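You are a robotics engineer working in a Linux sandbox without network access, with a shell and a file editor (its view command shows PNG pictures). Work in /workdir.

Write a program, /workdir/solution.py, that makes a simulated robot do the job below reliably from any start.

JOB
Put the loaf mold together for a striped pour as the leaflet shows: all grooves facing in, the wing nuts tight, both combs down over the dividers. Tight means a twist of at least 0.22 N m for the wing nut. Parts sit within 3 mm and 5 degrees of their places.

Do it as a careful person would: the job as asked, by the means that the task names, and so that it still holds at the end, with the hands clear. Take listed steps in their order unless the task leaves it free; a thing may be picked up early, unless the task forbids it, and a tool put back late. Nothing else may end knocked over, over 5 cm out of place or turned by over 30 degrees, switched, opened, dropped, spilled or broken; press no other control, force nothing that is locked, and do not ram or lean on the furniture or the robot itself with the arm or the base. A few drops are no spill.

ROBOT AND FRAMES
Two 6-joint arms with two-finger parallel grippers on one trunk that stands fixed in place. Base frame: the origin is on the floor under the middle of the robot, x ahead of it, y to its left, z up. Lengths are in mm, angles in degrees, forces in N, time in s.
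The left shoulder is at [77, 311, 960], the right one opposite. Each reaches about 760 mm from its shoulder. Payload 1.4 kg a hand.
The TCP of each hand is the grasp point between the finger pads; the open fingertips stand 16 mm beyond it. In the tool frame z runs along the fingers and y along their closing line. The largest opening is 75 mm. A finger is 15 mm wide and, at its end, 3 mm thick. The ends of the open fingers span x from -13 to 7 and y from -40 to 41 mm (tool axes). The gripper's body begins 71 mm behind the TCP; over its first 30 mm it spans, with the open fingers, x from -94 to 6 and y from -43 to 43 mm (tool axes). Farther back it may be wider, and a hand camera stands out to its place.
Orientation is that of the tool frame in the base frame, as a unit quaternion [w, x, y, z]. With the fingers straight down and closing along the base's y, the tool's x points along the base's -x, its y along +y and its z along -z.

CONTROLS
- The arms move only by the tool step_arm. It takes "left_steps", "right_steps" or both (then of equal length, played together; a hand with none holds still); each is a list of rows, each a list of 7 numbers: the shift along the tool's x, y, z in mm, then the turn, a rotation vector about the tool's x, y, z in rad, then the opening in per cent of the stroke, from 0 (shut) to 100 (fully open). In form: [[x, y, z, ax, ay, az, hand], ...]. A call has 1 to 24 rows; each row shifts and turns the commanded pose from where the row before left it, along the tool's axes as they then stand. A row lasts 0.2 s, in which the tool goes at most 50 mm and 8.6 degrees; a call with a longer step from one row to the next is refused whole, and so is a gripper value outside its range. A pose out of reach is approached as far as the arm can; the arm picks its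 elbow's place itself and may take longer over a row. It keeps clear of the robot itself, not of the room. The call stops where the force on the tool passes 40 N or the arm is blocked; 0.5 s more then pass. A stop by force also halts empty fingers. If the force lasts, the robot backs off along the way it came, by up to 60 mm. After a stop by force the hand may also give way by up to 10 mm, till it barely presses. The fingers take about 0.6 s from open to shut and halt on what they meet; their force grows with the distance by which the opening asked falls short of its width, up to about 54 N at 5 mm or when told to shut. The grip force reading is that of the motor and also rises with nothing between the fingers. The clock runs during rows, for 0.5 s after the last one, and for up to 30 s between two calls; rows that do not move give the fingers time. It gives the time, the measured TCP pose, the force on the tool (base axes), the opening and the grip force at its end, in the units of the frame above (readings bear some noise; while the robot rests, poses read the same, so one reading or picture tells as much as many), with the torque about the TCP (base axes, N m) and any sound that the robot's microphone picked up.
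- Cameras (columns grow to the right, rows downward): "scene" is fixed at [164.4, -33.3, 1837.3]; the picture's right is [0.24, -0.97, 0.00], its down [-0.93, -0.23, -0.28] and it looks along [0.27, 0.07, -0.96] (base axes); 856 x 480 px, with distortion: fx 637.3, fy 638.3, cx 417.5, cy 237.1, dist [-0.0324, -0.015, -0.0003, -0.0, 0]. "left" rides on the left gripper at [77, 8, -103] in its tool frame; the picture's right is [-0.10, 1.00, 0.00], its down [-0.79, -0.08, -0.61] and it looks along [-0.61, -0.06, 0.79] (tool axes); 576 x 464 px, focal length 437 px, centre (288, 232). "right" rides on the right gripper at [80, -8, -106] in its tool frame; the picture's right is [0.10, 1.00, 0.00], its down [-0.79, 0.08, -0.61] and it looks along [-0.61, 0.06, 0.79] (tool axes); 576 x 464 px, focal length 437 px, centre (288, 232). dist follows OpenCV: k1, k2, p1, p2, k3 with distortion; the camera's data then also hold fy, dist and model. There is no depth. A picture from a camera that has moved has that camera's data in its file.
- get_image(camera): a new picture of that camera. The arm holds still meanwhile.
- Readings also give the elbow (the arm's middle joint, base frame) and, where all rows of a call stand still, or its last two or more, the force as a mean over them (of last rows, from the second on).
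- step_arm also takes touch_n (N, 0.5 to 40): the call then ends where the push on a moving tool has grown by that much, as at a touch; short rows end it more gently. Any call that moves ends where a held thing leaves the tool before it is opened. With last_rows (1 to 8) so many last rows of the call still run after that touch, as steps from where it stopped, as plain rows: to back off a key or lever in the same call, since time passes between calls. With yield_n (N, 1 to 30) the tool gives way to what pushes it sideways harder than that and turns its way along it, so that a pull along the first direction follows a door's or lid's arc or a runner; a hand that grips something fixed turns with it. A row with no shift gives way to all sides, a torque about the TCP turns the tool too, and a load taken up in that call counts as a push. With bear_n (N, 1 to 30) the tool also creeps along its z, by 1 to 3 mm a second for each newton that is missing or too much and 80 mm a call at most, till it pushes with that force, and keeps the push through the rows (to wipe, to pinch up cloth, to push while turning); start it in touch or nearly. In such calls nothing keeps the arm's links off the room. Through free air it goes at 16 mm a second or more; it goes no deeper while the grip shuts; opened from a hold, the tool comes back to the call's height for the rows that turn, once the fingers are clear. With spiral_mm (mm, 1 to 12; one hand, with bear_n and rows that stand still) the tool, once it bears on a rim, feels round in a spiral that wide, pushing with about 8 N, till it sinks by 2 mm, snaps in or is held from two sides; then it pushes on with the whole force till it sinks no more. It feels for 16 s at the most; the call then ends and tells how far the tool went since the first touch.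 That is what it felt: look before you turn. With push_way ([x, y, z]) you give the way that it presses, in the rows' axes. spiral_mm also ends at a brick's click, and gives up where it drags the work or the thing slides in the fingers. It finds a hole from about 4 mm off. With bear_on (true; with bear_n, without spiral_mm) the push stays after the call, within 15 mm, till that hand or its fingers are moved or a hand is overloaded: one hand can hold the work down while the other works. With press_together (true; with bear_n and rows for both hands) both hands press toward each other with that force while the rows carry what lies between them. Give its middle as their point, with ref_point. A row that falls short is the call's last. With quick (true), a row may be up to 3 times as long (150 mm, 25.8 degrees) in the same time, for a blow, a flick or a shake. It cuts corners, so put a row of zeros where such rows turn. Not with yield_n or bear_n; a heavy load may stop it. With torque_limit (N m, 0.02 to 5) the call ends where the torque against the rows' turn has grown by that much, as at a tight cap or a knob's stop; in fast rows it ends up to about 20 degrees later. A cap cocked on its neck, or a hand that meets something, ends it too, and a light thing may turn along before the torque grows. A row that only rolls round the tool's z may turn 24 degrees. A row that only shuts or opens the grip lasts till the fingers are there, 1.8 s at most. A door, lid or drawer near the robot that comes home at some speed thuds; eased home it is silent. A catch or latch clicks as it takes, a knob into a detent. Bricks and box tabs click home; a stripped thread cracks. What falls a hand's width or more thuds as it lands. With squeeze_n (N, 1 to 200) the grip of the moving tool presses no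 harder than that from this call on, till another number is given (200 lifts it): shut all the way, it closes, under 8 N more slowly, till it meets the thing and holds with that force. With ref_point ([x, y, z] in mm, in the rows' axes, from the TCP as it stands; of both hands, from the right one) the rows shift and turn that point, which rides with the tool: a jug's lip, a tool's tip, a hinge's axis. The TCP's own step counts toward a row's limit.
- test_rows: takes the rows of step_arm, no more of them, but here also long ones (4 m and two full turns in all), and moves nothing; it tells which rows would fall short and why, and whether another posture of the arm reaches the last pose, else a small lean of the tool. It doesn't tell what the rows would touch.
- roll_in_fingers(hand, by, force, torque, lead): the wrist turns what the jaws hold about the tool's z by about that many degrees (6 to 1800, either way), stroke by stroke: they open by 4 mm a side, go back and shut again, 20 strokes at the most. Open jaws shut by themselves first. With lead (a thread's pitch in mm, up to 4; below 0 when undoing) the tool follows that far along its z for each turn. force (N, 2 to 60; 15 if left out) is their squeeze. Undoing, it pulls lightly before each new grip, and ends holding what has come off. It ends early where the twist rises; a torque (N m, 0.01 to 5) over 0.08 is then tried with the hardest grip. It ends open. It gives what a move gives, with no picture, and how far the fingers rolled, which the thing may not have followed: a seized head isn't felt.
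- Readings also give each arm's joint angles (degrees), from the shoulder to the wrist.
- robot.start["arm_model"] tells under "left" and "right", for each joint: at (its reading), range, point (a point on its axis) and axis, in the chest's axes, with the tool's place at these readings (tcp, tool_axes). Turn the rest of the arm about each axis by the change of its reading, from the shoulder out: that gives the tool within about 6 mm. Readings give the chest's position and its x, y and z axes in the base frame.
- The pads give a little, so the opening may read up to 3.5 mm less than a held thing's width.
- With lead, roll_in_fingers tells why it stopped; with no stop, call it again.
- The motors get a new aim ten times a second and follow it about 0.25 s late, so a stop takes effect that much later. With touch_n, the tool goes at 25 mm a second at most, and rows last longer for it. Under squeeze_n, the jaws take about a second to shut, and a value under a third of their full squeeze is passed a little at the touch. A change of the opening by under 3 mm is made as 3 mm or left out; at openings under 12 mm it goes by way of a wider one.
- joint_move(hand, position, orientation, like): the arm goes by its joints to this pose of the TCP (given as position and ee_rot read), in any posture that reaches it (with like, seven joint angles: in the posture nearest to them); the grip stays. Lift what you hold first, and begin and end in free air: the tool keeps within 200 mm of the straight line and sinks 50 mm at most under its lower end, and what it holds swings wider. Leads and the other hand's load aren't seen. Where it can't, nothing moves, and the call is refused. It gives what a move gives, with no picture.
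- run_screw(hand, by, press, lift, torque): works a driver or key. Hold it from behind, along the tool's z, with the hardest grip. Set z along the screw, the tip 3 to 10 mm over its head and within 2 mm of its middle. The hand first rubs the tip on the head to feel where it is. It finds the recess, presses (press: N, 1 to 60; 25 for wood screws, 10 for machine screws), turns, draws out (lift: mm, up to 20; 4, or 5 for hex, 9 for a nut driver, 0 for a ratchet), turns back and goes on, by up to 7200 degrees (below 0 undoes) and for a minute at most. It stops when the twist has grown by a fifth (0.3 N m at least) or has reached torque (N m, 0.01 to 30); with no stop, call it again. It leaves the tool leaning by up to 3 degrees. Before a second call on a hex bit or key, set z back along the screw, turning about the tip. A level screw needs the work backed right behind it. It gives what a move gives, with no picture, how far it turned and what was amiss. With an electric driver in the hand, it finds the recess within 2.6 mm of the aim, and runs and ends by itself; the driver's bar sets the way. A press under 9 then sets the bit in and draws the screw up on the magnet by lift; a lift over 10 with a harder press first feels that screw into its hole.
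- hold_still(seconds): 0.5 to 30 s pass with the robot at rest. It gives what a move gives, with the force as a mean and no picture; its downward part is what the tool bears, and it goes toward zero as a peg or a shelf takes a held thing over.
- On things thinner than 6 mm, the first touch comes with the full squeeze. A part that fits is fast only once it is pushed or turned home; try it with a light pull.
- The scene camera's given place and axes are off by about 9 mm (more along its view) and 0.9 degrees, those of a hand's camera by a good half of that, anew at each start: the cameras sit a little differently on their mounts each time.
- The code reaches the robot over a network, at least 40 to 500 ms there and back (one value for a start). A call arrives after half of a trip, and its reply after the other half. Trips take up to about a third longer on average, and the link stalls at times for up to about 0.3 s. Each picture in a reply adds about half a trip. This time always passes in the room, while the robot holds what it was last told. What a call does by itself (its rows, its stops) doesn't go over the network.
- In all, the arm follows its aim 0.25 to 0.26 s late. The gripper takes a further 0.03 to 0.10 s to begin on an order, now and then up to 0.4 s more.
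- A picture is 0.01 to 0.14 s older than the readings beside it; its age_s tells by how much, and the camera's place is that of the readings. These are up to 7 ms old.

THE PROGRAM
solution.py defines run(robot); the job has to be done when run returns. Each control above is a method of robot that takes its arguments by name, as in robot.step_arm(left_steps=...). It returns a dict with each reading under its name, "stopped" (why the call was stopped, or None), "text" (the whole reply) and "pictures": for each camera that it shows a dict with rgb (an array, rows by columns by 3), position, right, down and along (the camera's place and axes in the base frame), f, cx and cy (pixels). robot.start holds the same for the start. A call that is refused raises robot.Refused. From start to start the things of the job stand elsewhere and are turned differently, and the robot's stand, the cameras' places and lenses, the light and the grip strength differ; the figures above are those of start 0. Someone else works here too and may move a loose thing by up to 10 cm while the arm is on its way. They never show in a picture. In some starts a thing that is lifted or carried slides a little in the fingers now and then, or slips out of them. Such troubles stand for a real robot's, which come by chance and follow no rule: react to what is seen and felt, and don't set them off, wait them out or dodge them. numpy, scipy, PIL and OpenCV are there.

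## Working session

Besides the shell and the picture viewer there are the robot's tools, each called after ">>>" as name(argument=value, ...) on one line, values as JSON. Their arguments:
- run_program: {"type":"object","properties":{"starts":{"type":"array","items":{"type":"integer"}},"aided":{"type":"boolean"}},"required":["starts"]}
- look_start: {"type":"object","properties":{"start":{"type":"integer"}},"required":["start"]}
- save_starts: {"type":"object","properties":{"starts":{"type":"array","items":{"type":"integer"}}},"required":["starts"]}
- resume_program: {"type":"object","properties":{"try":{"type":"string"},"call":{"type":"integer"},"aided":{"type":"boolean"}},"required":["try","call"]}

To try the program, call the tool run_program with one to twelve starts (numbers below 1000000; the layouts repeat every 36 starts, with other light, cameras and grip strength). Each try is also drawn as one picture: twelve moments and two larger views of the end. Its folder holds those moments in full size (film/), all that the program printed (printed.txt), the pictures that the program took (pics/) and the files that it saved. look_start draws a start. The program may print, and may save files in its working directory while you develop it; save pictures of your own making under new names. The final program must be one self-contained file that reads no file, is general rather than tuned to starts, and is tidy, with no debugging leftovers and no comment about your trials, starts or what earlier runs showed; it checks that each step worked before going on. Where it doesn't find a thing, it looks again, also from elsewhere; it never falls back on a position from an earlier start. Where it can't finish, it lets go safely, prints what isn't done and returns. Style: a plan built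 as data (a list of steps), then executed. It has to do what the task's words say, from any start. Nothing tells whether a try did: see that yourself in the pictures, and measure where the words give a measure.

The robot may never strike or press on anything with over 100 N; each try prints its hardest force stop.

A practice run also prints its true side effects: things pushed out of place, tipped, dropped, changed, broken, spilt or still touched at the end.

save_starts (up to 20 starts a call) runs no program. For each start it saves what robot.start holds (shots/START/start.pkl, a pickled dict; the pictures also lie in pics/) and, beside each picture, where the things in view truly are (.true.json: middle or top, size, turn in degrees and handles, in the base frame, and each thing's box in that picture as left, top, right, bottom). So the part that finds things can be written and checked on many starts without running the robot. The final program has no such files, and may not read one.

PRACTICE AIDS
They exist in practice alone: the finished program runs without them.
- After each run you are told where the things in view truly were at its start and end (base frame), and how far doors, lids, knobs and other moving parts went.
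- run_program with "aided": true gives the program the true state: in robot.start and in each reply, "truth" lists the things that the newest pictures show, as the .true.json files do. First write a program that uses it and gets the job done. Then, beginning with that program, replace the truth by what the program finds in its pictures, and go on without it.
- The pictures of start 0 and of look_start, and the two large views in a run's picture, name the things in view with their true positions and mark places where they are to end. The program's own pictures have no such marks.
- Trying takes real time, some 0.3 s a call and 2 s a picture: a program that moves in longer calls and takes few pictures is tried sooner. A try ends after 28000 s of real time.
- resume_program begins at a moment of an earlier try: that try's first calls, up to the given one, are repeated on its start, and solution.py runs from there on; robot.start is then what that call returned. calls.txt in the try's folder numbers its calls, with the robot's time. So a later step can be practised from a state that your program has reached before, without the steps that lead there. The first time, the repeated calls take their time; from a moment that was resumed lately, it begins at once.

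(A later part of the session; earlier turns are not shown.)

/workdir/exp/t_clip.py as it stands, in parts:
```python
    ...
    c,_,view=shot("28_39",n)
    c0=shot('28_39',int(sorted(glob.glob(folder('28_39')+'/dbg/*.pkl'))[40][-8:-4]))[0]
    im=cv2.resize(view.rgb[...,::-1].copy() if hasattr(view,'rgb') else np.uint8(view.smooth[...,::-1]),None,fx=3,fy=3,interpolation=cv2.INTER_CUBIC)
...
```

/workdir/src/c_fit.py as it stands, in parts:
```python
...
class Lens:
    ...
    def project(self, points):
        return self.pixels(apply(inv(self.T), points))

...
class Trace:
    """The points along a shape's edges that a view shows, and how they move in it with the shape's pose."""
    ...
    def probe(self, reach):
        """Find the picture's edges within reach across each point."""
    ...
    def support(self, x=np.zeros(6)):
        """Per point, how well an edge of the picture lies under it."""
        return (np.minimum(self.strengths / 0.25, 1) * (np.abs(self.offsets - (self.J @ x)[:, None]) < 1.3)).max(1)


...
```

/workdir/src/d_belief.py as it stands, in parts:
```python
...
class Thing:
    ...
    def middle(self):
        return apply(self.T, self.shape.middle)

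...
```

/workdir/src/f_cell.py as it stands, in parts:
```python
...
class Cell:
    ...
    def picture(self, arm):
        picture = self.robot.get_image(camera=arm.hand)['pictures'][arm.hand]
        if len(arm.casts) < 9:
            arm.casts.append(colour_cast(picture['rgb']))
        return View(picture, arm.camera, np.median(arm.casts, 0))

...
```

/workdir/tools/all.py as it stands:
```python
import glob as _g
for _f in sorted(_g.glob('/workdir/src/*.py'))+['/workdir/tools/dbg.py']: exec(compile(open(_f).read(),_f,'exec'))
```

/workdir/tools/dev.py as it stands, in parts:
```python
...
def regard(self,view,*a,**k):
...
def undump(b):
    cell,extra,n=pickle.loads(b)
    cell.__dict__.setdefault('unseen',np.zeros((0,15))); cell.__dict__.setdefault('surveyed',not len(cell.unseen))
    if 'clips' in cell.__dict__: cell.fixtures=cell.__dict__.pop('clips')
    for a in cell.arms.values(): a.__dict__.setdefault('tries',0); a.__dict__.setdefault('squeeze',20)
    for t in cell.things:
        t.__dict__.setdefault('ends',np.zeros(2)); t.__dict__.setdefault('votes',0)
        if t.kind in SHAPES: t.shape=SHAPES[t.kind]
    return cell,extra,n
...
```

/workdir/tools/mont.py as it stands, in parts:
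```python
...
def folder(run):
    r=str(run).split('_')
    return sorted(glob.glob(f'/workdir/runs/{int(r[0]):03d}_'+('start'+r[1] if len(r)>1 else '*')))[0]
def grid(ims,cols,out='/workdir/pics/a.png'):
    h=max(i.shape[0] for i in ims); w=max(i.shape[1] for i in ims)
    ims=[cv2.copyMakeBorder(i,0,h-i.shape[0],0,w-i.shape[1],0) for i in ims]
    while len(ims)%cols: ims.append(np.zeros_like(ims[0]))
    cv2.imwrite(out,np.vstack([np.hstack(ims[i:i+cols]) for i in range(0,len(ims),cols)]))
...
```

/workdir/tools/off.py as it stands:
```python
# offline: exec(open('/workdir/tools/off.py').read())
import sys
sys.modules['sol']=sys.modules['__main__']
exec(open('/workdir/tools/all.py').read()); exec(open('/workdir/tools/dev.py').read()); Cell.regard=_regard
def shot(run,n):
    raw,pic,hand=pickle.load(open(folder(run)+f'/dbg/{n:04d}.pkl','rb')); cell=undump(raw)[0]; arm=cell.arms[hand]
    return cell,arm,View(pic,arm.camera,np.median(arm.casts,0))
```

```bash
cd /workdir; sed -n 38,182p src/d_belief.py; sed -n 225,303p src/c_fit.py
```

```text
class Tool:
    """A hand's true frame: its joint readings, corrected by a model of the arm's errors."""

    size = 28
    OFFSET, PLAY, SAG, STAND, FINGERS = slice(0, 6), slice(6, 12), slice(12, 16), slice(16, 22), slice(22, 28)
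    PLAY_SPREAD = 0.12
    SPREAD = np.concatenate([[1, 1.2, 1.2, 2, 2, 2.5], [PLAY_SPREAD] * 6, [0.04, 0.06, 0.3, 0.4],
                             [7, 5, 5], np.radians([0.3, 0.5, 0.3]), [1.5] * 3, np.radians([0.4] * 3)])

    def __init__(self, hand, q):
        self.hand, self.q, self.load, self.parent = hand, q, 0.0, None
        self.errors = np.zeros(self.size)
        self.errors[self.SAG] = 0.05, 0.08, 0.4, 0.5
        self.nudge(0)

    def nudge(self, x):
        self.errors = self.errors + x
        self.stand = frame(None, shoulder(self.hand)) @ untwist(self.errors[self.STAND]) @ frame(None, -shoulder(self.hand))
        self.fingers = untwist(self.errors[self.FINGERS])
        self.T = self.place(self.q)

    def torques(self, q):
        """Rough gravity torques in N m on the second to the fifth joint."""
        a = np.radians(q)
        pitch, yaw = a[1] + a[2] + a[3] - math.pi, a[4] - math.pi / 2
        hand = 0.65 + 1.7 * self.load
        wrist = -(1.0 + 0.7 * self.load + hand * math.cos(yaw)) * math.sin(pitch) + 0.1
        elbow = wrist + (4.5 + 2.5 * self.load) * math.sin(a[1] + a[2] - FORE_BEND)
        return np.array([elbow + (7.6 + 2.6 * self.load) * math.sin(a[1]), elbow, wrist, -hand * math.sin(yaw) * math.cos(pitch)])

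    def bend(self, q):
        bend = self.errors[self.OFFSET] + self.errors[self.PLAY]
        bend[1:5] += self.errors[self.SAG] * self.torques(q)
        return bend

    def bent(self, q):
        return q + self.bend(q + self.bend(q))

    def place(self, q):
        """The true tool frame at these joint readings."""
        return self.stand @ forward(self.hand, self.bent(q)) @ self.fingers

    def solve(self, T):
        """The joint readings at which the tool truly stands at T, or None."""
        bent = inverse(self.hand, inv(self.stand) @ T @ inv(self.fingers))
        return None if bent is None else bent - self.bend(bent)

    def basis(self):
        """How the tool frame moves with each error."""
        bent = self.bent(self.q)
        T, points, axes = chain(self.hand, bent)
        joints = np.radians(np.vstack([(np.cross(axes, T[:3, 3] - points) @ T[:3, :3]).T, (axes @ T[:3, :3]).T]))
        stand = adjoint(inv(T) @ frame(None, shoulder(self.hand)))
        return np.hstack([joints, joints, joints[:, 1:5] * self.torques(bent), stand, np.eye(6)])


class Belief:
    """A Kalman filter over the arms' errors, the cameras' mounts and the poses of all things."""

    def __init__(self):
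        self.nodes, self.P = [], np.zeros((0, 0))

    def slot(self, node):
        start = sum(n.size for n in self.nodes[:self.nodes.index(node)])
        return slice(start, start + node.size)

    def add(self, node, S):
        self.nodes.append(node)
        self.P = np.pad(self.P, (0, node.size))
        self.loosen(node, S)
        return node

    def remove(self, node):
        slot = self.slot(node)
        self.P = np.delete(np.delete(self.P, slot, 0), slot, 1)
        self.nodes.remove(node)

    def loosen(self, node, S):
        slot = self.slot(node)
        self.P[slot, slot] += S

    def put(self, thing, local, parent, S):
        """Forget where a thing was; it now stands at `local` on `parent`."""
        slot = self.slot(thing)
        self.P[slot], self.P[:, slot] = 0, 0
        self.P[slot, slot] = S
        thing.local, thing.parent, thing.misses = local, parent, 0

    def reframe(self, thing, F):
        """The thing is turned by F within the same outline."""
        slot, A = self.slot(thing), adjoint(inv(F))
        self.P[slot] = A @ self.P[slot]
        self.P[:, slot] = self.P[:, slot] @ A.T
        thing.local = thing.local @ F

    def follow(self, tool, q):
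        """Joints that have moved take up their play anew."""
        kept = np.exp(-np.abs(q - tool.q) / 1.5)
        start = self.slot(tool).start
        offset, play = start + np.arange(6), start + 6 + np.arange(6)
        self.P[play] *= kept[:, None]
        self.P[:, play] *= kept
        self.P[play, play] += (1 - kept ** 2) * Tool.PLAY_SPREAD ** 2
        self.P[offset, offset] += (1 - kept) ** 4 * 0.02 ** 2
        tool.errors[Tool.PLAY] *= kept
        tool.q = q
        tool.nudge(0)

    def jacobian(self, node):
        C = np.zeros((6, len(self.P)))
        if isinstance(node, Tool):
            C[:, self.slot(node)] = node.basis()
            return C
        if node.parent is not None:
            C = adjoint(inv(node.local)) @ self.jacobian(node.parent)
        if node in self.nodes:
            C[:, self.slot(node)] = np.eye(6)
        return C

    def relative(self, node, anchor):
        """How a node's pose in the anchor's frame moves with the state."""
        return self.jacobian(node) - adjoint(inv(node.T) @ anchor.T) @ self.jacobian(anchor)

    def covariance(self, node, anchor):
        C = self.relative(node, anchor)
        return C @ self.P @ C.T

    def absorb(self, C, S, shift, information):
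        """Take in a pose that was fitted under the covariance S of the function C of the state."""
        PC = self.P @ C.T
        x = PC @ np.linalg.solve(S, shift)
        self.P -= PC @ information @ np.linalg.solve(np.eye(6) + S @ information, PC.T)
        self.P = (self.P + self.P.T) / 2
        for node in self.nodes:
            node.nudge(x[self.slot(node)])

    def measure(self, view, thing, solids, trace):
        """Fit a thing in a view; gives the match and a function that takes it in."""
        C = self.relative(thing, view.camera)
        floor = spread(0.3 * trace.scale, 0.05, frame(None, trace.points.mean(0)))
        S = C @ self.P @ C.T + floor
        found = Match(view, thing.shape, thing.T, S, solids, trace)
        return found, lambda: self.absorb(C, S, found.shift, found.information)
        return self.strengths * np.exp(-0.5 * ((self.offsets - (self.J @ x)[:, None]) / blur) ** 2)

    def settle(self, x, mean, H, blurs, weight):
        """Slide the pose onto the nearest edges; gives it and what the edges tell about it."""
        for blur in blurs:
            like = self.likeness(x, blur)
            total = like.sum(1)
            aim = (like * self.offsets).sum(1) / (total + 1e-12)
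            w = weight * total / (total + 0.04) / max(blur, 1.0) ** 2
            information = (self.J.T * w) @ self.J
            x = np.linalg.solve(H + information, H @ mean + self.J.T @ (w * aim))
        return x, information

    def search(self, mean, S, H, reach):
        """Draw poses from the belief and settle the most promising ones."""
        rng = np.random.default_rng(0)
        some = rng.permutation(self.count)[:300]
        draws = mean + rng.normal(size=(40 * reach, 6)) @ np.linalg.cholesky(S).T
        blur = max(1.5, reach / 10)
        t = np.arange(-reach - 1, reach + 2)
        profile = (self.strengths[some, :, None] * np.exp(-0.5 * ((self.offsets[some, :, None] - t) / blur) ** 2)).max(1)
        index = np.clip(np.rint(draws @ self.J[some].T).astype(int) + reach + 1, 0, len(t) - 1)
        score = (profile * self.weight[some, None])[np.arange(len(some)), index].sum(1)
        blurs = np.repeat(np.geomspace(blur * 1.3, 1.3, 4), 2)
        ends = [self.settle(x, mean, H, blurs, self.weight)[0] for x in [np.zeros(6), *draws[np.argsort(-score)[:6]]]]
        return max(ends, key=lambda x: self.weight @ np.log1p(self.likeness(x, 1.5).sum(1) / 0.15) - (x - mean) @ H @ (x - mean))

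    def support(self, x=np.zeros(6)):
        """Per point, how well an edge of the picture lies under it."""
        return (np.minimum(self.strengths / 0.25, 1) * (np.abs(self.offsets - (self.J @ x)[:, None]) < 1.3)).max(1)


class Match:
    """The pose near T, within the covariance S, at which a shape's edges lie on the picture's.

    A trace that was made at another pose than T already lies on these edges, and there is no search."""

    def __init__(self, view, shape, T, S, solids, trace):
        self.T, self.support, self.seen = trace.T, 0.0, 0.0
        H = np.linalg.inv(S)
        reach = int(min(60, 3 * trace.doubt(S) + 3)) if np.allclose(trace.T, T) else 0
        while trace.count and reach > 6:
            trace.probe(reach)
            self.T = self.T @ untwist(trace.search(twist(inv(self.T) @ T), S, H, reach))
            trace, reach = Trace(view, shape, self.T, solids), reach * 2 // 5
        if not trace.count:
            return
        trace.probe(5)
        # The points of one edge share its error, so a long edge counts for less than their sum.
        weight = trace.weight / (1 + 0.08 * np.bincount(trace.edge, trace.weight))[trace.edge]
        x, self.information = trace.settle(np.zeros(6), twist(inv(self.T) @ T), H, (2, 1.5, 1.2, 1, 1, 0.8, 0.7, 0.7), weight)
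        self.T = self.T @ untwist(x)
        self.shift = twist(inv(T) @ self.T)
        self.surprise = float(self.shift @ H @ self.shift)
        self.seen, self.support = trace.seen, float(trace.weight @ trace.support(x) / trace.seen)


def face_points(shape, eye, count=160):
    """Points spread over the faces of a shape that look toward the eye."""
    rng = np.random.default_rng(1)
    size = shape.boxes[:, 1] - shape.boxes[:, 0]
    way = eye - shape.boxes.mean(1)
    area = (size.prod(1)[:, None] / size * np.abs(way) / np.linalg.norm(way, axis=1, keepdims=True)).ravel()
    box, axis = np.divmod(rng.choice(len(area), count, p=area / area.sum()), 3)
    share = rng.uniform(0.1, 0.9, (count, 3))
    share[np.arange(count), axis] = way[box, axis] > 0
    return shape.boxes[box, 0] + share * size[box]


def presence(view, shape, T, solids):
    """How much of the shape's visible surface has its colour, and which share of that surface is visible."""
    eye = view.T[:3, 3]
    points = apply(T, face_points(shape, apply(inv(T), eye)))
    uv = view.project(points)
    shown = view.shows(points) & ~sight(points, eye, solids)[0]
    if not shown.any():
        return 0.0, 0.0
    colour = 'metal' if shape.colour == 'white' else shape.colour
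    return float(lookup(view.share[colour], uv[shown]).mean()), float(shown.mean())
```

```bash
cd /workdir; sed -n 90,100p tools/dev.py; grep "votes plate" runs/029_start108/notes.txt | cut -c1-60 | awk 'NR<14 || NR%12==0' | tr '\n' ';'; grep -n "def truth_pose" -A14 tools/*.py | cut -c1-200
```

```text
        left.remove(th); d=np.linalg.norm(th.middle-m); a=min(apart(th.T,T@frame(turn(ax,180 if ax is not None else 0) if ax is not None else None))[1] for ax in (None,X,Y,Z))
        fl=k in('wall','plate','comb') and upright(T) and (not upright(th.T) or k!='comb' and th.T[:3,1]@T[:3,1]<0)
        if d>8 or a>(28 if k=='nut' else 5) or fl: out.append(f'{k}:{d:.0f}/{a:.0f}{"F" if fl else ""}')
    return ' '.join(out+[f'+{x.kind}{x.middle[:2].round()}' for x in left])+f' table {c.table.near},{c.table.right}'
def tell(cell,kind):
    cell.robot.get_image(camera='scene')
    for t in cell.robot.truth or []:
        if t['name'].endswith(kind): note('   truth',t['name'],t['centre'],'yaw',t['yaw'],'tilt',t['tilt'],t['foot_top_z'],{k:v for k,v in t.items() if k not in('name','centre','size','yaw','tilt','foot_top_z','box')})
def feel(cell,arm):
    r=cell.reply; h=arm.hand
    return f"p{arm.T[:3,3].round(1)} aim-read{(arm.aim[:3,3]-read_frame(r,h)[:3,3]).round(1)} F{np.array(r[h+'_force'])} M{np.array(r[h+'_wrist_torque'])} gap {arm.gap} g {r[h+'_grasp_force']} {r['stopped'] or ''}"
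[20]    votes plate [  0.   -18.38] [5.3  8.98];[20]    votes plate [  0.   -22.05] [ 5.37 -0.29];[28]    votes plate [  0.   -31.54] [7.17 0.12];[28]    votes plate [  0.   -18.91] [ 5.3  14.28];[30]    votes plate [  0.   -32.37] [7.17 3.41];[40]    votes plate [  0.   -50.78] [ 7.65 12.24];[43]    votes plate [  0.   -71.14] [11.43 16.32];[43]    votes plate [  0.   -40.02] [12.12 20.4 ];[46]    votes plate [  0.  -59.4] [17.11 25.01];[46]    votes plate [  0.   -23.15] [16.95 27.12];[48]    votes plate [  0.   -53.85] [23.9  32.61];[48]    votes plate [  0.   -87.63] [22.66 31.07];[54]    votes plate [  0.   -75.62] [28.34 39.73];[95]    votes plate [  0.   -50.16] [72.95 59.79];[131]    votes plate [  0.   -65.55] [ 81.49 153.31];[162]    votes plate [  0.   -19.37] [111.67 198.13];[199]    votes plate [   0.   -235.87] [180.92 133.64];[228]    votes plate [  0.   -29.91] [310.56 181.81];[249]    votes plate [  0.   -95.15] [229.41 379.25];[301]    votes plate [   0.   -282.18] [297.01 203.52];[339]    votes plate [   0.   -147.63] [302.54 472.26];[378]    votes plate [   0.   -377.89] [367.24 259.42];tools/dbg.py:17:def truth_pose(t):
tools/dbg.py-18-    k=t['name'].split()[-1]; R=turn(Z,t['yaw']+{'plate':-90,'comb':90,'board':90,'leaflet':0}.get(k,0)); c=np.array(t['centre'],float)
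tools/dbg.py-19-    if k=='leaflet': return k,frame(R@turn(X,-27),c+R@[0,-96,0]+[0,0,740-c[2]])
tools/dbg.py-20-    if k=='nut' and t['tilt']>45: R=R@turn(X,90); c[2]=755.5 if c[2]>752 else 747.5; return k,frame(R,c-R@SHAPES[k].middle)
tools/dbg.py-21-    if k=='wall' and t['tilt']>45: R=R@turn(X,90); return k,frame(R,c-R@SHAPES[k].middle)
tools/dbg.py-22-    if k=='wall': return k,frame(R,c-R@SHAPES[k].middle)
tools/dbg.py-23-    return k,frame(R,[*c[:2],t['foot_top_z'][0]])
tools/dbg.py-24-def all_truth(s):
tools/dbg.py-25-    th={}
tools/dbg.py-26-    for c in ('scene','left','right'):
tools/dbg.py-27-        for t in json.load(open(f'/workdir/shots/{s%36}/pics/000_{c}.true.json'))['things']: th[(t['name'],tuple(t['centre']))]=t
tools/dbg.py-28-    return list(th.values())
tools/dbg.py-29-def read_pose(r,h):
tools/dbg.py-30-    q=r[h+'_ee_rot']; return frame(Rotation.from_quat([*q[1:],q[0]]).as_matrix(),r[h+'_position'])
tools/dbg.py-31-def classpic(v):
```

```bash
cd /workdir; cat > exp/t_vote.py <<'E'
exec(open('/workdir/tools/off.py').read())
run=sys.argv[1]; ns=sorted(int(f[-8:-4]) for f in glob.glob(folder(run)+'/dbg/*.pkl')); ims=[]; where=np.array(eval(sys.argv[2]))
for n in ns:
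    if n>int(sys.argv[3]): break
    c,arm,view=shot(run,n); t=next((t for t in c.all('plate') if np.linalg.norm(t.middle[:2]-where)<30),None)
    if not t: continue
    m=c.regard(view).get(t)
    if not(m and m.good): continue
    solids=c.solids(t); trs=[Trace(view,t.shape,t.T@f,solids,3.0) for f in FLIPS['plate']]
    for x in trs: x.probe(4)
    sc=[(x.weight*(x.support()-.5)).sum() for x in trs]; d=(sc[0]-sc[1])*np.sign(-t.T[1,1]); e=view.T[:3,3]-t.middle
    print(n,'vote for grooves toward +y %.1f'%d,e.round(),'sup %.2f'%m.support,end=' | ')
    if abs(d)>4:
        u,v=view.project(t.middle[None])[0].astype(int); h=80; im=cv2.copyMakeBorder(np.ascontiguousarray(view.picture['rgb'][...,2::-1]),h,h,h,h,0)[max(v,0):max(v,0)+2*h,max(u,0):max(u,0)+2*h]
        im=cv2.resize(im,(300,300),interpolation=cv2.INTER_CUBIC); cv2.putText(im,f'{n} {d:.0f}',(3,20),0,.7,(0,255,255),2); ims.append(im)
grid(ims[:15],5)
E
sed -i "s/t.__dict__.setdefault('ends',np.zeros(2));/t.__dict__.setdefault('ends',np.zeros(2)); t.__dict__.setdefault('drawn',False);/" tools/dev.py
python exp/t_vote.py 29_108 '(539,350)' 200
```

```text
28 vote for grooves toward +y 0.5 [-303.    6.  370.] sup 1.00 | 43 vote for grooves toward +y 21.1 [-159.  -66.  342.] sup 0.97 | 46 vote for grooves toward +y -16.9 [-354.    2.  367.] sup 0.99 | 48 vote for grooves toward +y 30.7 [-216.   93.  352.] sup 0.91 | 54 vote for grooves toward +y -17.2 [-355.    1.  367.] sup 1.00 | 62 vote for grooves toward +y -17.2 [-355.    0.  367.] sup 0.99 | 72 vote for grooves toward +y 1.4 [-154. -266.  318.] sup 1.00 | 75 vote for grooves toward +y -17.3 [-355.    0.  366.] sup 0.99 | 85 vote for grooves toward +y -18.0 [-354.   -1.  369.] sup 1.00 | 92 vote for grooves toward +y -18.5 [-352.   -1.  366.] sup 0.93 | 95 vote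 for grooves toward +y -17.3 [-354.    0.  367.] sup 0.93 | 97 vote for grooves toward +y 20.0 [-201.  -38.  347.] sup 0.65 | 100 vote for grooves toward +y -17.5 [-353.    1.  367.] sup 0.94 | 103 vote for grooves toward +y -16.6 [-354.    1.  367.] sup 0.93 | 107 vote for grooves toward +y 10.3 [-258.    6.  292.] sup 0.84 | 131 vote for grooves toward +y -17.4 [-353.    1.  367.] sup 0.94 | 134 vote for grooves toward +y -17.3 [-353.    0.  367.] sup 0.94 | 136 vote for grooves toward +y 22.1 [-187.  178.  296.] sup 0.94 | 139 vote for grooves toward +y -17.5 [-354.   -2.  368.] sup 0.92 | 142 vote for grooves toward +y -17.3 [-353.    1.  366.] sup 0.94 | 147 vote for grooves toward +y -17.5 [-353.    1.  366.] sup 0.94 | 162 vote for grooves toward +y -16.9 [-354.    1.  367.] sup 0.93 | 170 vote for grooves toward +y -17.0 [-353.   -0.  366.] sup 0.93 | 172 vote for grooves toward +y 7.0 [-310. -320.  333.] sup 0.56 | 186 vote for grooves toward +y -16.9 [-354.    0.  367.] sup 0.94 | 191 vote for grooves toward +y -17.1 [-355.    1.  367.] sup 0.93 | 194 vote for grooves toward +y -17.4 [-353.    0.  367.] sup 0.93 | 196 vote for grooves toward +y 6.2 [-225.    2.  322.] sup 0.86 | 199 vote for grooves toward +y -18.0 [-354.    2.  368.] sup 0.94 | 
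```

View /workdir/pics/a.png

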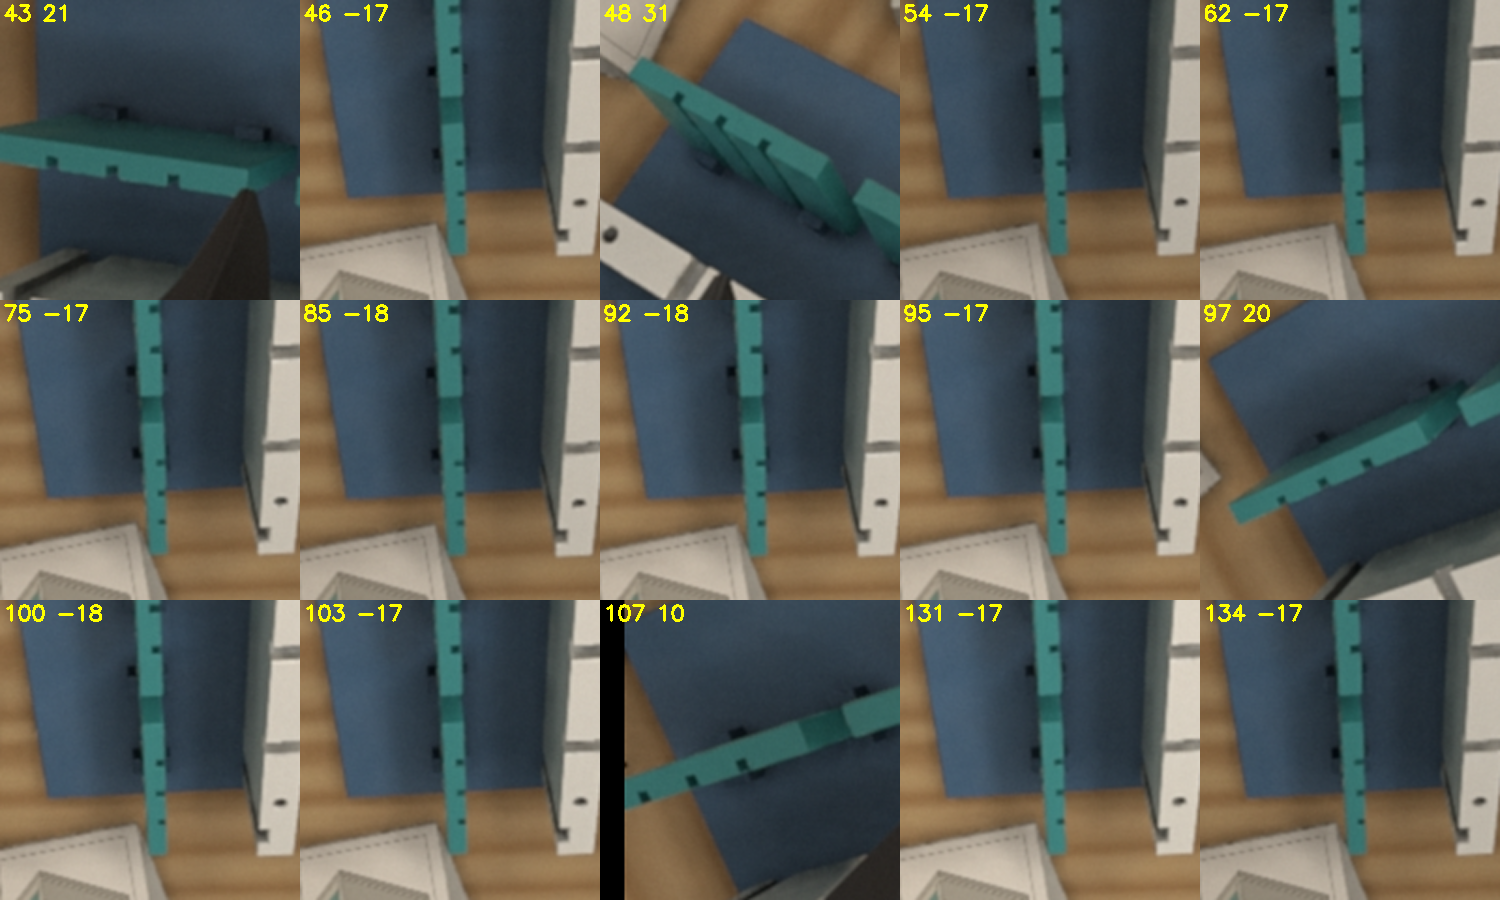

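```bash
cd /workdir && wc -l src/*.py && cat src/a_kin.py src/b_shapes.py
```

```text
   190 src/a_kin.py
   185 src/b_shapes.py
   303 src/c_fit.py
   182 src/d_belief.py
   155 src/e_space.py
   269 src/f_cell.py
   312 src/g_plan.py
   280 src/h_hands.py
   142 src/i_fitting.py
   174 src/j_nuts.py
   132 src/k_base.py
   364 src/l_survey.py
   219 src/z_job.py
  2907 total
import math
import re
import time
import numpy as np
import cv2
from scipy.sparse.csgraph import dijkstra
from scipy.spatial.transform import Rotation

# ---------------------------------------------------------------- frames

X, Y, Z = np.eye(3)


def unit(v):
    v = np.asarray(v, float)
    return v / (np.linalg.norm(v) + 1e-12)


def rot(v):
    """Rotation matrix of a rotation vector in radians."""
    return cv2.Rodrigues(np.asarray(v, float).reshape(3, 1))[0]


def rotvec(R):
    return Rotation.from_matrix(R).as_rotvec()


def turn(axis, degrees):
    return rot(unit(axis) * math.radians(degrees))


def frame(R=None, p=(0, 0, 0)):
    T = np.eye(4)
    if R is not None:
        T[:3, :3] = R
    T[:3, 3] = p
    return T


def inv(T):
    return frame(T[:3, :3].T, -T[:3, :3].T @ T[:3, 3])


def apply(T, points):
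    return np.asarray(points, float) @ T[:3, :3].T + T[:3, 3]


def shifted(T, d):
    return frame(T[:3, :3], T[:3, 3] + np.asarray(d, float))


def turned_about(T, R, point):
    point = np.asarray(point, float)
    return frame(R @ T[:3, :3], R @ (T[:3, 3] - point) + point)


def between(A, B, s):
    R = rot(s * rotvec(B[:3, :3] @ A[:3, :3].T)) @ A[:3, :3]
    return frame(R, A[:3, 3] + s * (B[:3, 3] - A[:3, 3]))


def apart(A, B):
    """Distance in mm and angle in degrees between two frames."""
    c = (np.trace(A[:3, :3].T @ B[:3, :3]) - 1) / 2
    return float(np.linalg.norm(A[:3, 3] - B[:3, 3])), math.degrees(math.acos(min(1, max(-1, c))))


def twist(T):
    return np.concatenate([T[:3, 3], rotvec(T[:3, :3])])


def untwist(x):
    return frame(rot(x[3:]), x[:3])


def adjoint(T):
    R, (x, y, z) = T[:3, :3], T[:3, 3]
    A = np.zeros((6, 6))
    A[:3, :3] = A[3:, 3:] = R
    A[:3, 3:] = np.array([[0, -z, y], [z, 0, -x], [-y, x, 0]]) @ R
    return A


def spread(mm, degrees, about=None):
    """Covariance of a pose; `about` is the frame, in the pose's own axes, that the figures refer to."""
    S = np.diag(np.concatenate([np.broadcast_to(mm, 3), np.radians(np.broadcast_to(degrees, 3))]) ** 2)
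    return S if about is None else adjoint(about) @ S @ adjoint(about).T


def heading(v):
    return math.degrees(math.atan2(v[1], v[0]))


def wrap(a, period=360.0):
    return (a + period / 2) % period - period / 2


def level(degrees):
    return np.array([math.cos(math.radians(degrees)), math.sin(math.radians(degrees)), 0.0])


def axes_zy(z, y):
    z = unit(z)
    y = unit(y - z * (np.asarray(y, float) @ z))
    return np.column_stack([np.cross(y, z), y, z])


# ---------------------------------------------------------------- arms

SIDE = {'left': -1, 'right': 1}
OTHER = {'left': 'right', 'right': 'left'}
LIMITS = np.array([[-148, 173], [-88, 118], [2, 175], [-88, 88], [2, 178], [-118, 118]], float)
UPPER, FORE, FORE_BEND = 264.0, math.hypot(245, 60), math.atan2(60, 245)
WRIST, HAND, CRANK = 74.0, 166.3, 44.0
TOOL_DOWN = np.diag([-1.0, 1.0, -1.0])


def shoulder(hand):
    return np.array([60.0, -300.0 * SIDE[hand], 960.0])


def _rx(a):
    c, s = math.cos(a), math.sin(a)
    return np.array([[1, 0, 0], [0, c, -s], [0, s, c]])


def _ry(a):
    c, s = math.cos(a), math.sin(a)
    return np.array([[c, 0, s], [0, 1, 0], [-s, 0, c]])


def _rz(a):
    c, s = math.cos(a), math.sin(a)
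    return np.array([[c, -s, 0], [s, c, 0], [0, 0, 1]])


def chain(hand, q):
    """Tool frame, joint points and joint axes for six joint angles."""
    s = SIDE[hand]
    a = np.radians(q)
    R0 = _rz(s * a[0])
    p0 = shoulder(hand)
    p1 = p0 + R0[:, 0] * 20
    R1 = R0 @ _ry(a[1])
    p2 = p1 + R1[:, 2] * UPPER
    R2 = R1 @ _ry(a[2] - math.pi / 2)
    p3 = p2 + R2 @ [245.0, 0, 60.0]
    R3 = R2 @ _ry(a[3] - math.pi / 2)
    p4 = p3 - R3[:, 2] * WRIST
    R4 = R3 @ _rx(-s * (a[4] - math.pi / 2))
    R5 = R4 @ _rz(-s * a[5])
    T = frame(R5 @ TOOL_DOWN, p4 + R5 @ [-CRANK, 0, -HAND])
    y = R0[:, 1]
    return T, np.array([p0, p1, p2, p3, p4, p4]), np.array([s * Z, y, y, y, -s * R3[:, 0], -s * R4[:, 2]])


def forward(hand, q):
    return chain(hand, q)[0]


def inverse(hand, T):
    """Elbow-up joint angles for a tool frame, or None beyond the arm's length."""
    s = SIDE[hand]
    R5 = T[:3, :3] @ TOOL_DOWN
    w = T[:3, 3] - R5 @ [-CRANK, 0, -HAND] - shoulder(hand)
    az = math.atan2(w[1], w[0])
    M = _rz(-az) @ R5
    pitch = math.atan2(M[0, 2], M[2, 2])
    M = _ry(-pitch) @ M
    yaw = math.atan2(-M[1, 2], M[2, 2])
    M = _rx(-yaw) @ M
    roll = math.atan2(M[1, 0], M[0, 0])
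    r = math.hypot(w[0], w[1]) - 20 + WRIST * math.sin(pitch)
    h = w[2] + WRIST * math.cos(pitch)
    c = (r * r + h * h - UPPER ** 2 - FORE ** 2) / (2 * UPPER * FORE)
    if abs(c) > 1:
        return None
    bend = math.acos(c)
    a1 = math.atan2(r, h) - math.atan2(FORE * math.sin(bend), UPPER + FORE * c)
    a2 = bend + FORE_BEND
    q = np.degrees([s * az, a1, a2, pitch + math.pi - a1 - a2, math.pi / 2 - s * yaw, -s * roll])
    q[3] = wrap(q[3])
    return q


def slack(q):
    """Degrees left to the nearest joint limit; a nearly straight elbow counts as one."""
    if q is None:
        return -99.0
    return float(min((q - LIMITS[:, 0]).min(), (LIMITS[:, 1] - q).min(), (q[2] - 25) * 0.5))


# ---------------------------------------------------------------- shapes of the parts

TABLE = 740.0
BOARD_THICK, BASE_THICK, WALL_HIGH = 8.0, 21.0, 70.0
STUD_X, STUD_Y, STUD_TOP = 78.0, 61.0, 98.0
GROOVE_X, NOTCH_X, NOTCH_DEEP, LANE = 107.0, 33.0, 8.0, 25.0
HUB_RADIUS, HUB_HIGH, WING_THICK = 7.5, 9.6, 3.0
WING = [(7.3, 2.9), (11.6, 4.7), (17.1, 11.2), (17.5, 14.0), (16.0, 18.3), (13.2, 19.2), (9.8, 18.4), (5.6, 9.8)]
BOTH = (-1, 1)
FAR = 999.0


class Shape:
    """Solid boxes, convex edges with their two face normals, and upright rods."""

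    def __init__(self, colour, boxes, edges=(), normals=(), rods=(), rounding=0.0):
        self.colour, self.rods, self.rounding = colour, list(rods), rounding
        self.boxes = np.array(boxes, float).reshape(-1, 2, 3)
        self.edges = np.array(edges, float).reshape(-1, 2, 3)
        self.normals = np.array(normals, float).reshape(-1, 2, 3)
        self.bounds = np.array([self.boxes[:, 0].min(0), self.boxes[:, 1].max(0)])
        self.hull = self.bounds[None]

    @property
    def middle(self):
        return self.bounds.mean(0)

    @property
    def corners(self):
        return np.array([[self.bounds[i, 0], self.bounds[j, 1], self.bounds[k, 2]]
                         for i in (0, 1) for j in (0, 1) for k in (0, 1)])

    def add_edges(self, edges, normals):
        self.edges = np.concatenate([self.edges, edges])
        self.normals = np.concatenate([self.normals, normals])

    def add_ring(self, centre, radius, face, rim=False, sides=12):
        """The mouth of an upright hole, or the rim of an upright cylinder, on the face with this normal."""
        points = np.array([centre + radius * 1.02 * level(360 * k / sides) for k in range(sides + 1)])
        self.add_edges(np.stack([points[:-1], points[1:]], 1),
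                       [[face, level(360 * (k + 0.5) / sides) if rim else face] for k in range(sides)])


def joined(items):
    """Merge (low, high, tag) items that continue each other along one axis."""
    for k in (2, 1, 0):
        rest = [j for j in range(3) if j != k]
        merged = []
        for lo, hi, tag in sorted(items, key=lambda it: it[0][k]):
            for m in merged:
                if m[2] == tag and m[1][k] == lo[k] and all(m[0][j] == lo[j] and m[1][j] == hi[j] for j in rest):
                    m[1][k] = hi[k]
                    break
            else:
                merged.append((list(lo), list(hi), tag))
        items = merged
    return items


def carved(colour, length, thickness, height, rounding=0.0, cuts=()):
    """A block standing on z = 0, less the given boxes."""
    lo, hi = [-length / 2, -thickness / 2, 0.0], [length / 2, thickness / 2, height]
    g = [sorted({lo[k], hi[k]} | {min(max(c[j][k], lo[k]), hi[k]) for c in cuts for j in (0, 1)}) for k in range(3)]
    mid = np.stack(np.meshgrid(*[(np.array(a[1:]) + a[:-1]) / 2 for a in g], indexing='ij'), -1)
    solid = np.ones(mid.shape[:3], bool)
    for a, b in cuts:
        solid &= ~((mid > a) & (mid < b)).all(-1)
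    cells = [([g[k][c[k]] for k in range(3)], [g[k][c[k] + 1] for k in range(3)], 0) for c in np.argwhere(solid)]
    lines = []
    for k in range(3):
        a, b = (k + 1) % 3, (k + 2) % 3
        M = np.transpose(np.pad(solid, 1), (k, a, b)).astype(int)[1:-1]
        count = M[:, :-1, :-1] + M[:, 1:, :-1] + M[:, :-1, 1:] + M[:, 1:, 1:]
        for i, j, m in np.argwhere(count == 1):
            p = np.zeros((2, 3))
            p[:, k], p[:, a], p[:, b] = g[k][i:i + 2], g[a][j], g[b][m]
            n = np.zeros((2, 3))
            n[0, a] = 1 if M[i, j, m:m + 2].any() else -1
            n[1, b] = 1 if M[i, j:j + 2, m].any() else -1
            lines.append((p[0], p[1], tuple(n.ravel())))
    lines = joined(lines)
    return Shape(colour, [c[:2] for c in joined(cells)], [e[:2] for e in lines], [e[2] for e in lines], rounding=rounding)


def cut(x, width, y=(-FAR, FAR), z=(-FAR, FAR)):
    return [x - width / 2, y[0], z[0]], [x + width / 2, y[1], z[1]]


def wall_shape():
    wall = carved('white', 250, 22, WALL_HIGH, 0.0, [cut(s * GROOVE_X, 13, y=(-FAR, -5)) for s in BOTH] +
                  [cut(s * NOTCH_X, 9.5, z=(WALL_HIGH - NOTCH_DEEP, FAR)) for s in BOTH])
    for s in BOTH:
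        wall.add_ring(np.array([s * STUD_X, 0, WALL_HIGH]), 3.85, Z)
        wall.add_ring(np.array([s * STUD_X, 0, 0]), 3.85, -Z)
    return wall


def base_shape():
    slab = carved('white', 270, 160, BASE_THICK)
    studs = [(i * STUD_X, j * STUD_Y, BASE_THICK, STUD_TOP - 1, 2.85) for i in BOTH for j in BOTH]
    boxes = [slab.boxes[0]] + [[[x - 2, y - 2, BASE_THICK], [x + 2, y + 2, STUD_TOP]] for x, y, *_ in studs]
    base = Shape('white', boxes, slab.edges, slab.normals, studs, 0.7)
    base.hull = base.boxes + [[-1, -1, 0], [1, 1, 0]]
    return base


def nut_shape():
    half = WING_THICK / 2
    boxes = [[[-a, -b, 0], [a, b, HUB_HIGH]] for a, b in ((6.7, 3), (5.1, 5.1), (3, 6.7))]
    for s in BOTH:
        for r0, r1, z0, z1 in ((7, 11.5, 5, 12), (9, 15, 9, 16), (11, 17.1, 12, 15), (10.5, 16, 15, 18.8)):
            boxes.append([[min(s * r0, s * r1), -half, z0], [max(s * r0, s * r1), half, z1]])
    nut = Shape('metal', boxes, rods=[(0, 0, 0, HUB_HIGH, HUB_RADIUS)])
    for s in BOTH:
        points = np.array([[s * r, 0, z] for r, z in WING])
            outward = s * unit(np.cross(Y, b - a))
            nut.add_edges([[a + t * half * Y, b + t * half * Y] for t in BOTH], [[t * Y, outward] for t in BOTH])
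    for z, face in ((0, -Z), (HUB_HIGH, Z)):
        nut.add_ring(z * Z, HUB_RADIUS, face, rim=True, sides=16)
        nut.add_ring(z * Z, 3.0, face, sides=8)
    nut.bounds = np.array([[-17.5, -HUB_RADIUS, 0], [17.5, HUB_RADIUS, 19.2]])
    nut.hull = np.array([[[-HUB_RADIUS, -HUB_RADIUS, 0], [HUB_RADIUS, HUB_RADIUS, HUB_HIGH]], [[-17.5, -half, 4], [17.5, half, 19.2]]])
    return nut


def leaflet_shape():
    leaflet = carved('white', 420, 2, 297)
    leaflet.hull = np.array([[[-214, -8, -10], [214, 120, 302]]], float)
    return leaflet


# Every part stands on z = 0 with its length along x and its grooves, if any, toward -y.
SHAPES = {
    'base': base_shape(),
    'wall': wall_shape(),
    'plate': carved('teal', 110.6, 11.8, WALL_HIGH, 0.25, [cut(k * LANE, 5, y=(-FAR, -0.8)) for k in (-1, 0, 1)]),
    'divider': carved('pink', 209, 3, 85, 0.3),
    'comb': carved('yellow', 144, 8, 38, 0.7, [cut(k * LANE, 5.4, z=(-FAR, 24)) for k in (-1, 0, 1)]),
    'nut': nut_shape(),
    'board': carved('blue', 280, 240, BOARD_THICK, 1.2),
    'leaflet': leaflet_shape(),
}
KILOGRAMS = {'wall': 0.35, 'plate': 0.08, 'divider': 0.06, 'comb': 0.04, 'nut': 0.02, 'base': 0.0}


# ---------------------------------------------------------------- shape of the gripper

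STROKE, TIP = 75.0, 15.6
# A finger's outer front edge, inner back edge and inner front edge: x, distance from the pad, z.
FINGER_OUTER = [(6.7, 2.2, 13.4), (6.7, 3.05, 10), (6.8, 4.2, 3), (6.9, 5.55, -5), (7.0, 7.1, -14), (7.2, 11.05, -24),
                (7.3, 15.5, -35), (7.5, 20.0, -46)]
FINGER_BACK = [(-5.1, 0, 13.4), (-8.0, 0, 10), (-12.7, 0, 5), (-18.25, 0.1, -1), (-23.3, 0.4, -7), (-28.4, 0.7, -13),
               (-33.5, 1.0, -19), (-38.5, 1.3, -25)]
FINGER_INNER = [(6.7, 0, 13.4), (6.9, 0.35, -5), (7.3, 2.2, -35)]
# Slabs that enclose a finger: upper z, lower z, reach toward -x, thickness.
FINGER_SLABS = [(14.5, 10, 8, 3.2), (10, 4, 14, 4.3), (4, -4, 21, 5.7), (-4, -14, 30, 7.4), (-14, -22, 37, 10.5),
                (-22, -30, 45, 13.8), (-30, -38, 56, 17), (-38, -48, 74, 21), (-48, -71, 94, 26)]
FINGER_REACH = np.array([5.1, 9, 17, 30, 43, 53, 63, 75, 94])
HAND_BOXES = [([-94, -50, -101], [10, 50, -62]), ([-84, -40, -205], [-6, 40, -101])]


def gripper_shape(gap, camera=None):
    """Both fingers and the palm in the tool frame; with the camera's place, also the camera and its arm."""
    boxes, edges, normals = [], [], []
    for s in BOTH:
        A, B, C = (np.array(line) * [1, s, 1] + s * gap / 2 * Y for line in (FINGER_OUTER, FINGER_BACK, FINGER_INNER))
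        edges += [[A[0], C[0]], [C[0], B[0]], C[:2], C[1:]]
        normals += [[X, Z], [-s * Y, Z], [X, -s * Y], [X, -s * Y]]
        for k in range(len(A) - 1):
            edges += [A[k:k + 2], B[k:k + 2]]
            normals += [[X, s * unit(np.cross(X, A[k + 1] - A[k]))], [-s * Y, unit(np.cross(Y, B[k + 1] - B[k]))]]
        for hi, lo, back, thick in FINGER_SLABS:
            inner, outer = s * gap / 2, s * (gap / 2 + thick)
            boxes.append([[-back, min(inner, outer), lo], [7.5, max(inner, outer), hi]])
    boxes += HAND_BOXES
    if camera is not None:
        boxes += [[camera + [-18, -18, -30], camera + [20, 18, 8]], [[-6, -18, -160], [camera[0], 18, -112]]]
    gripper = Shape('dark', boxes, edges, normals)
    gripper.hull = gripper.boxes.copy()
    for fingers in np.split(gripper.hull[:2 * len(FINGER_SLABS)], 2):
        fingers[:, 0, 0], fingers[0, 1, 2] = -FINGER_REACH, TIP
    return gripper
```

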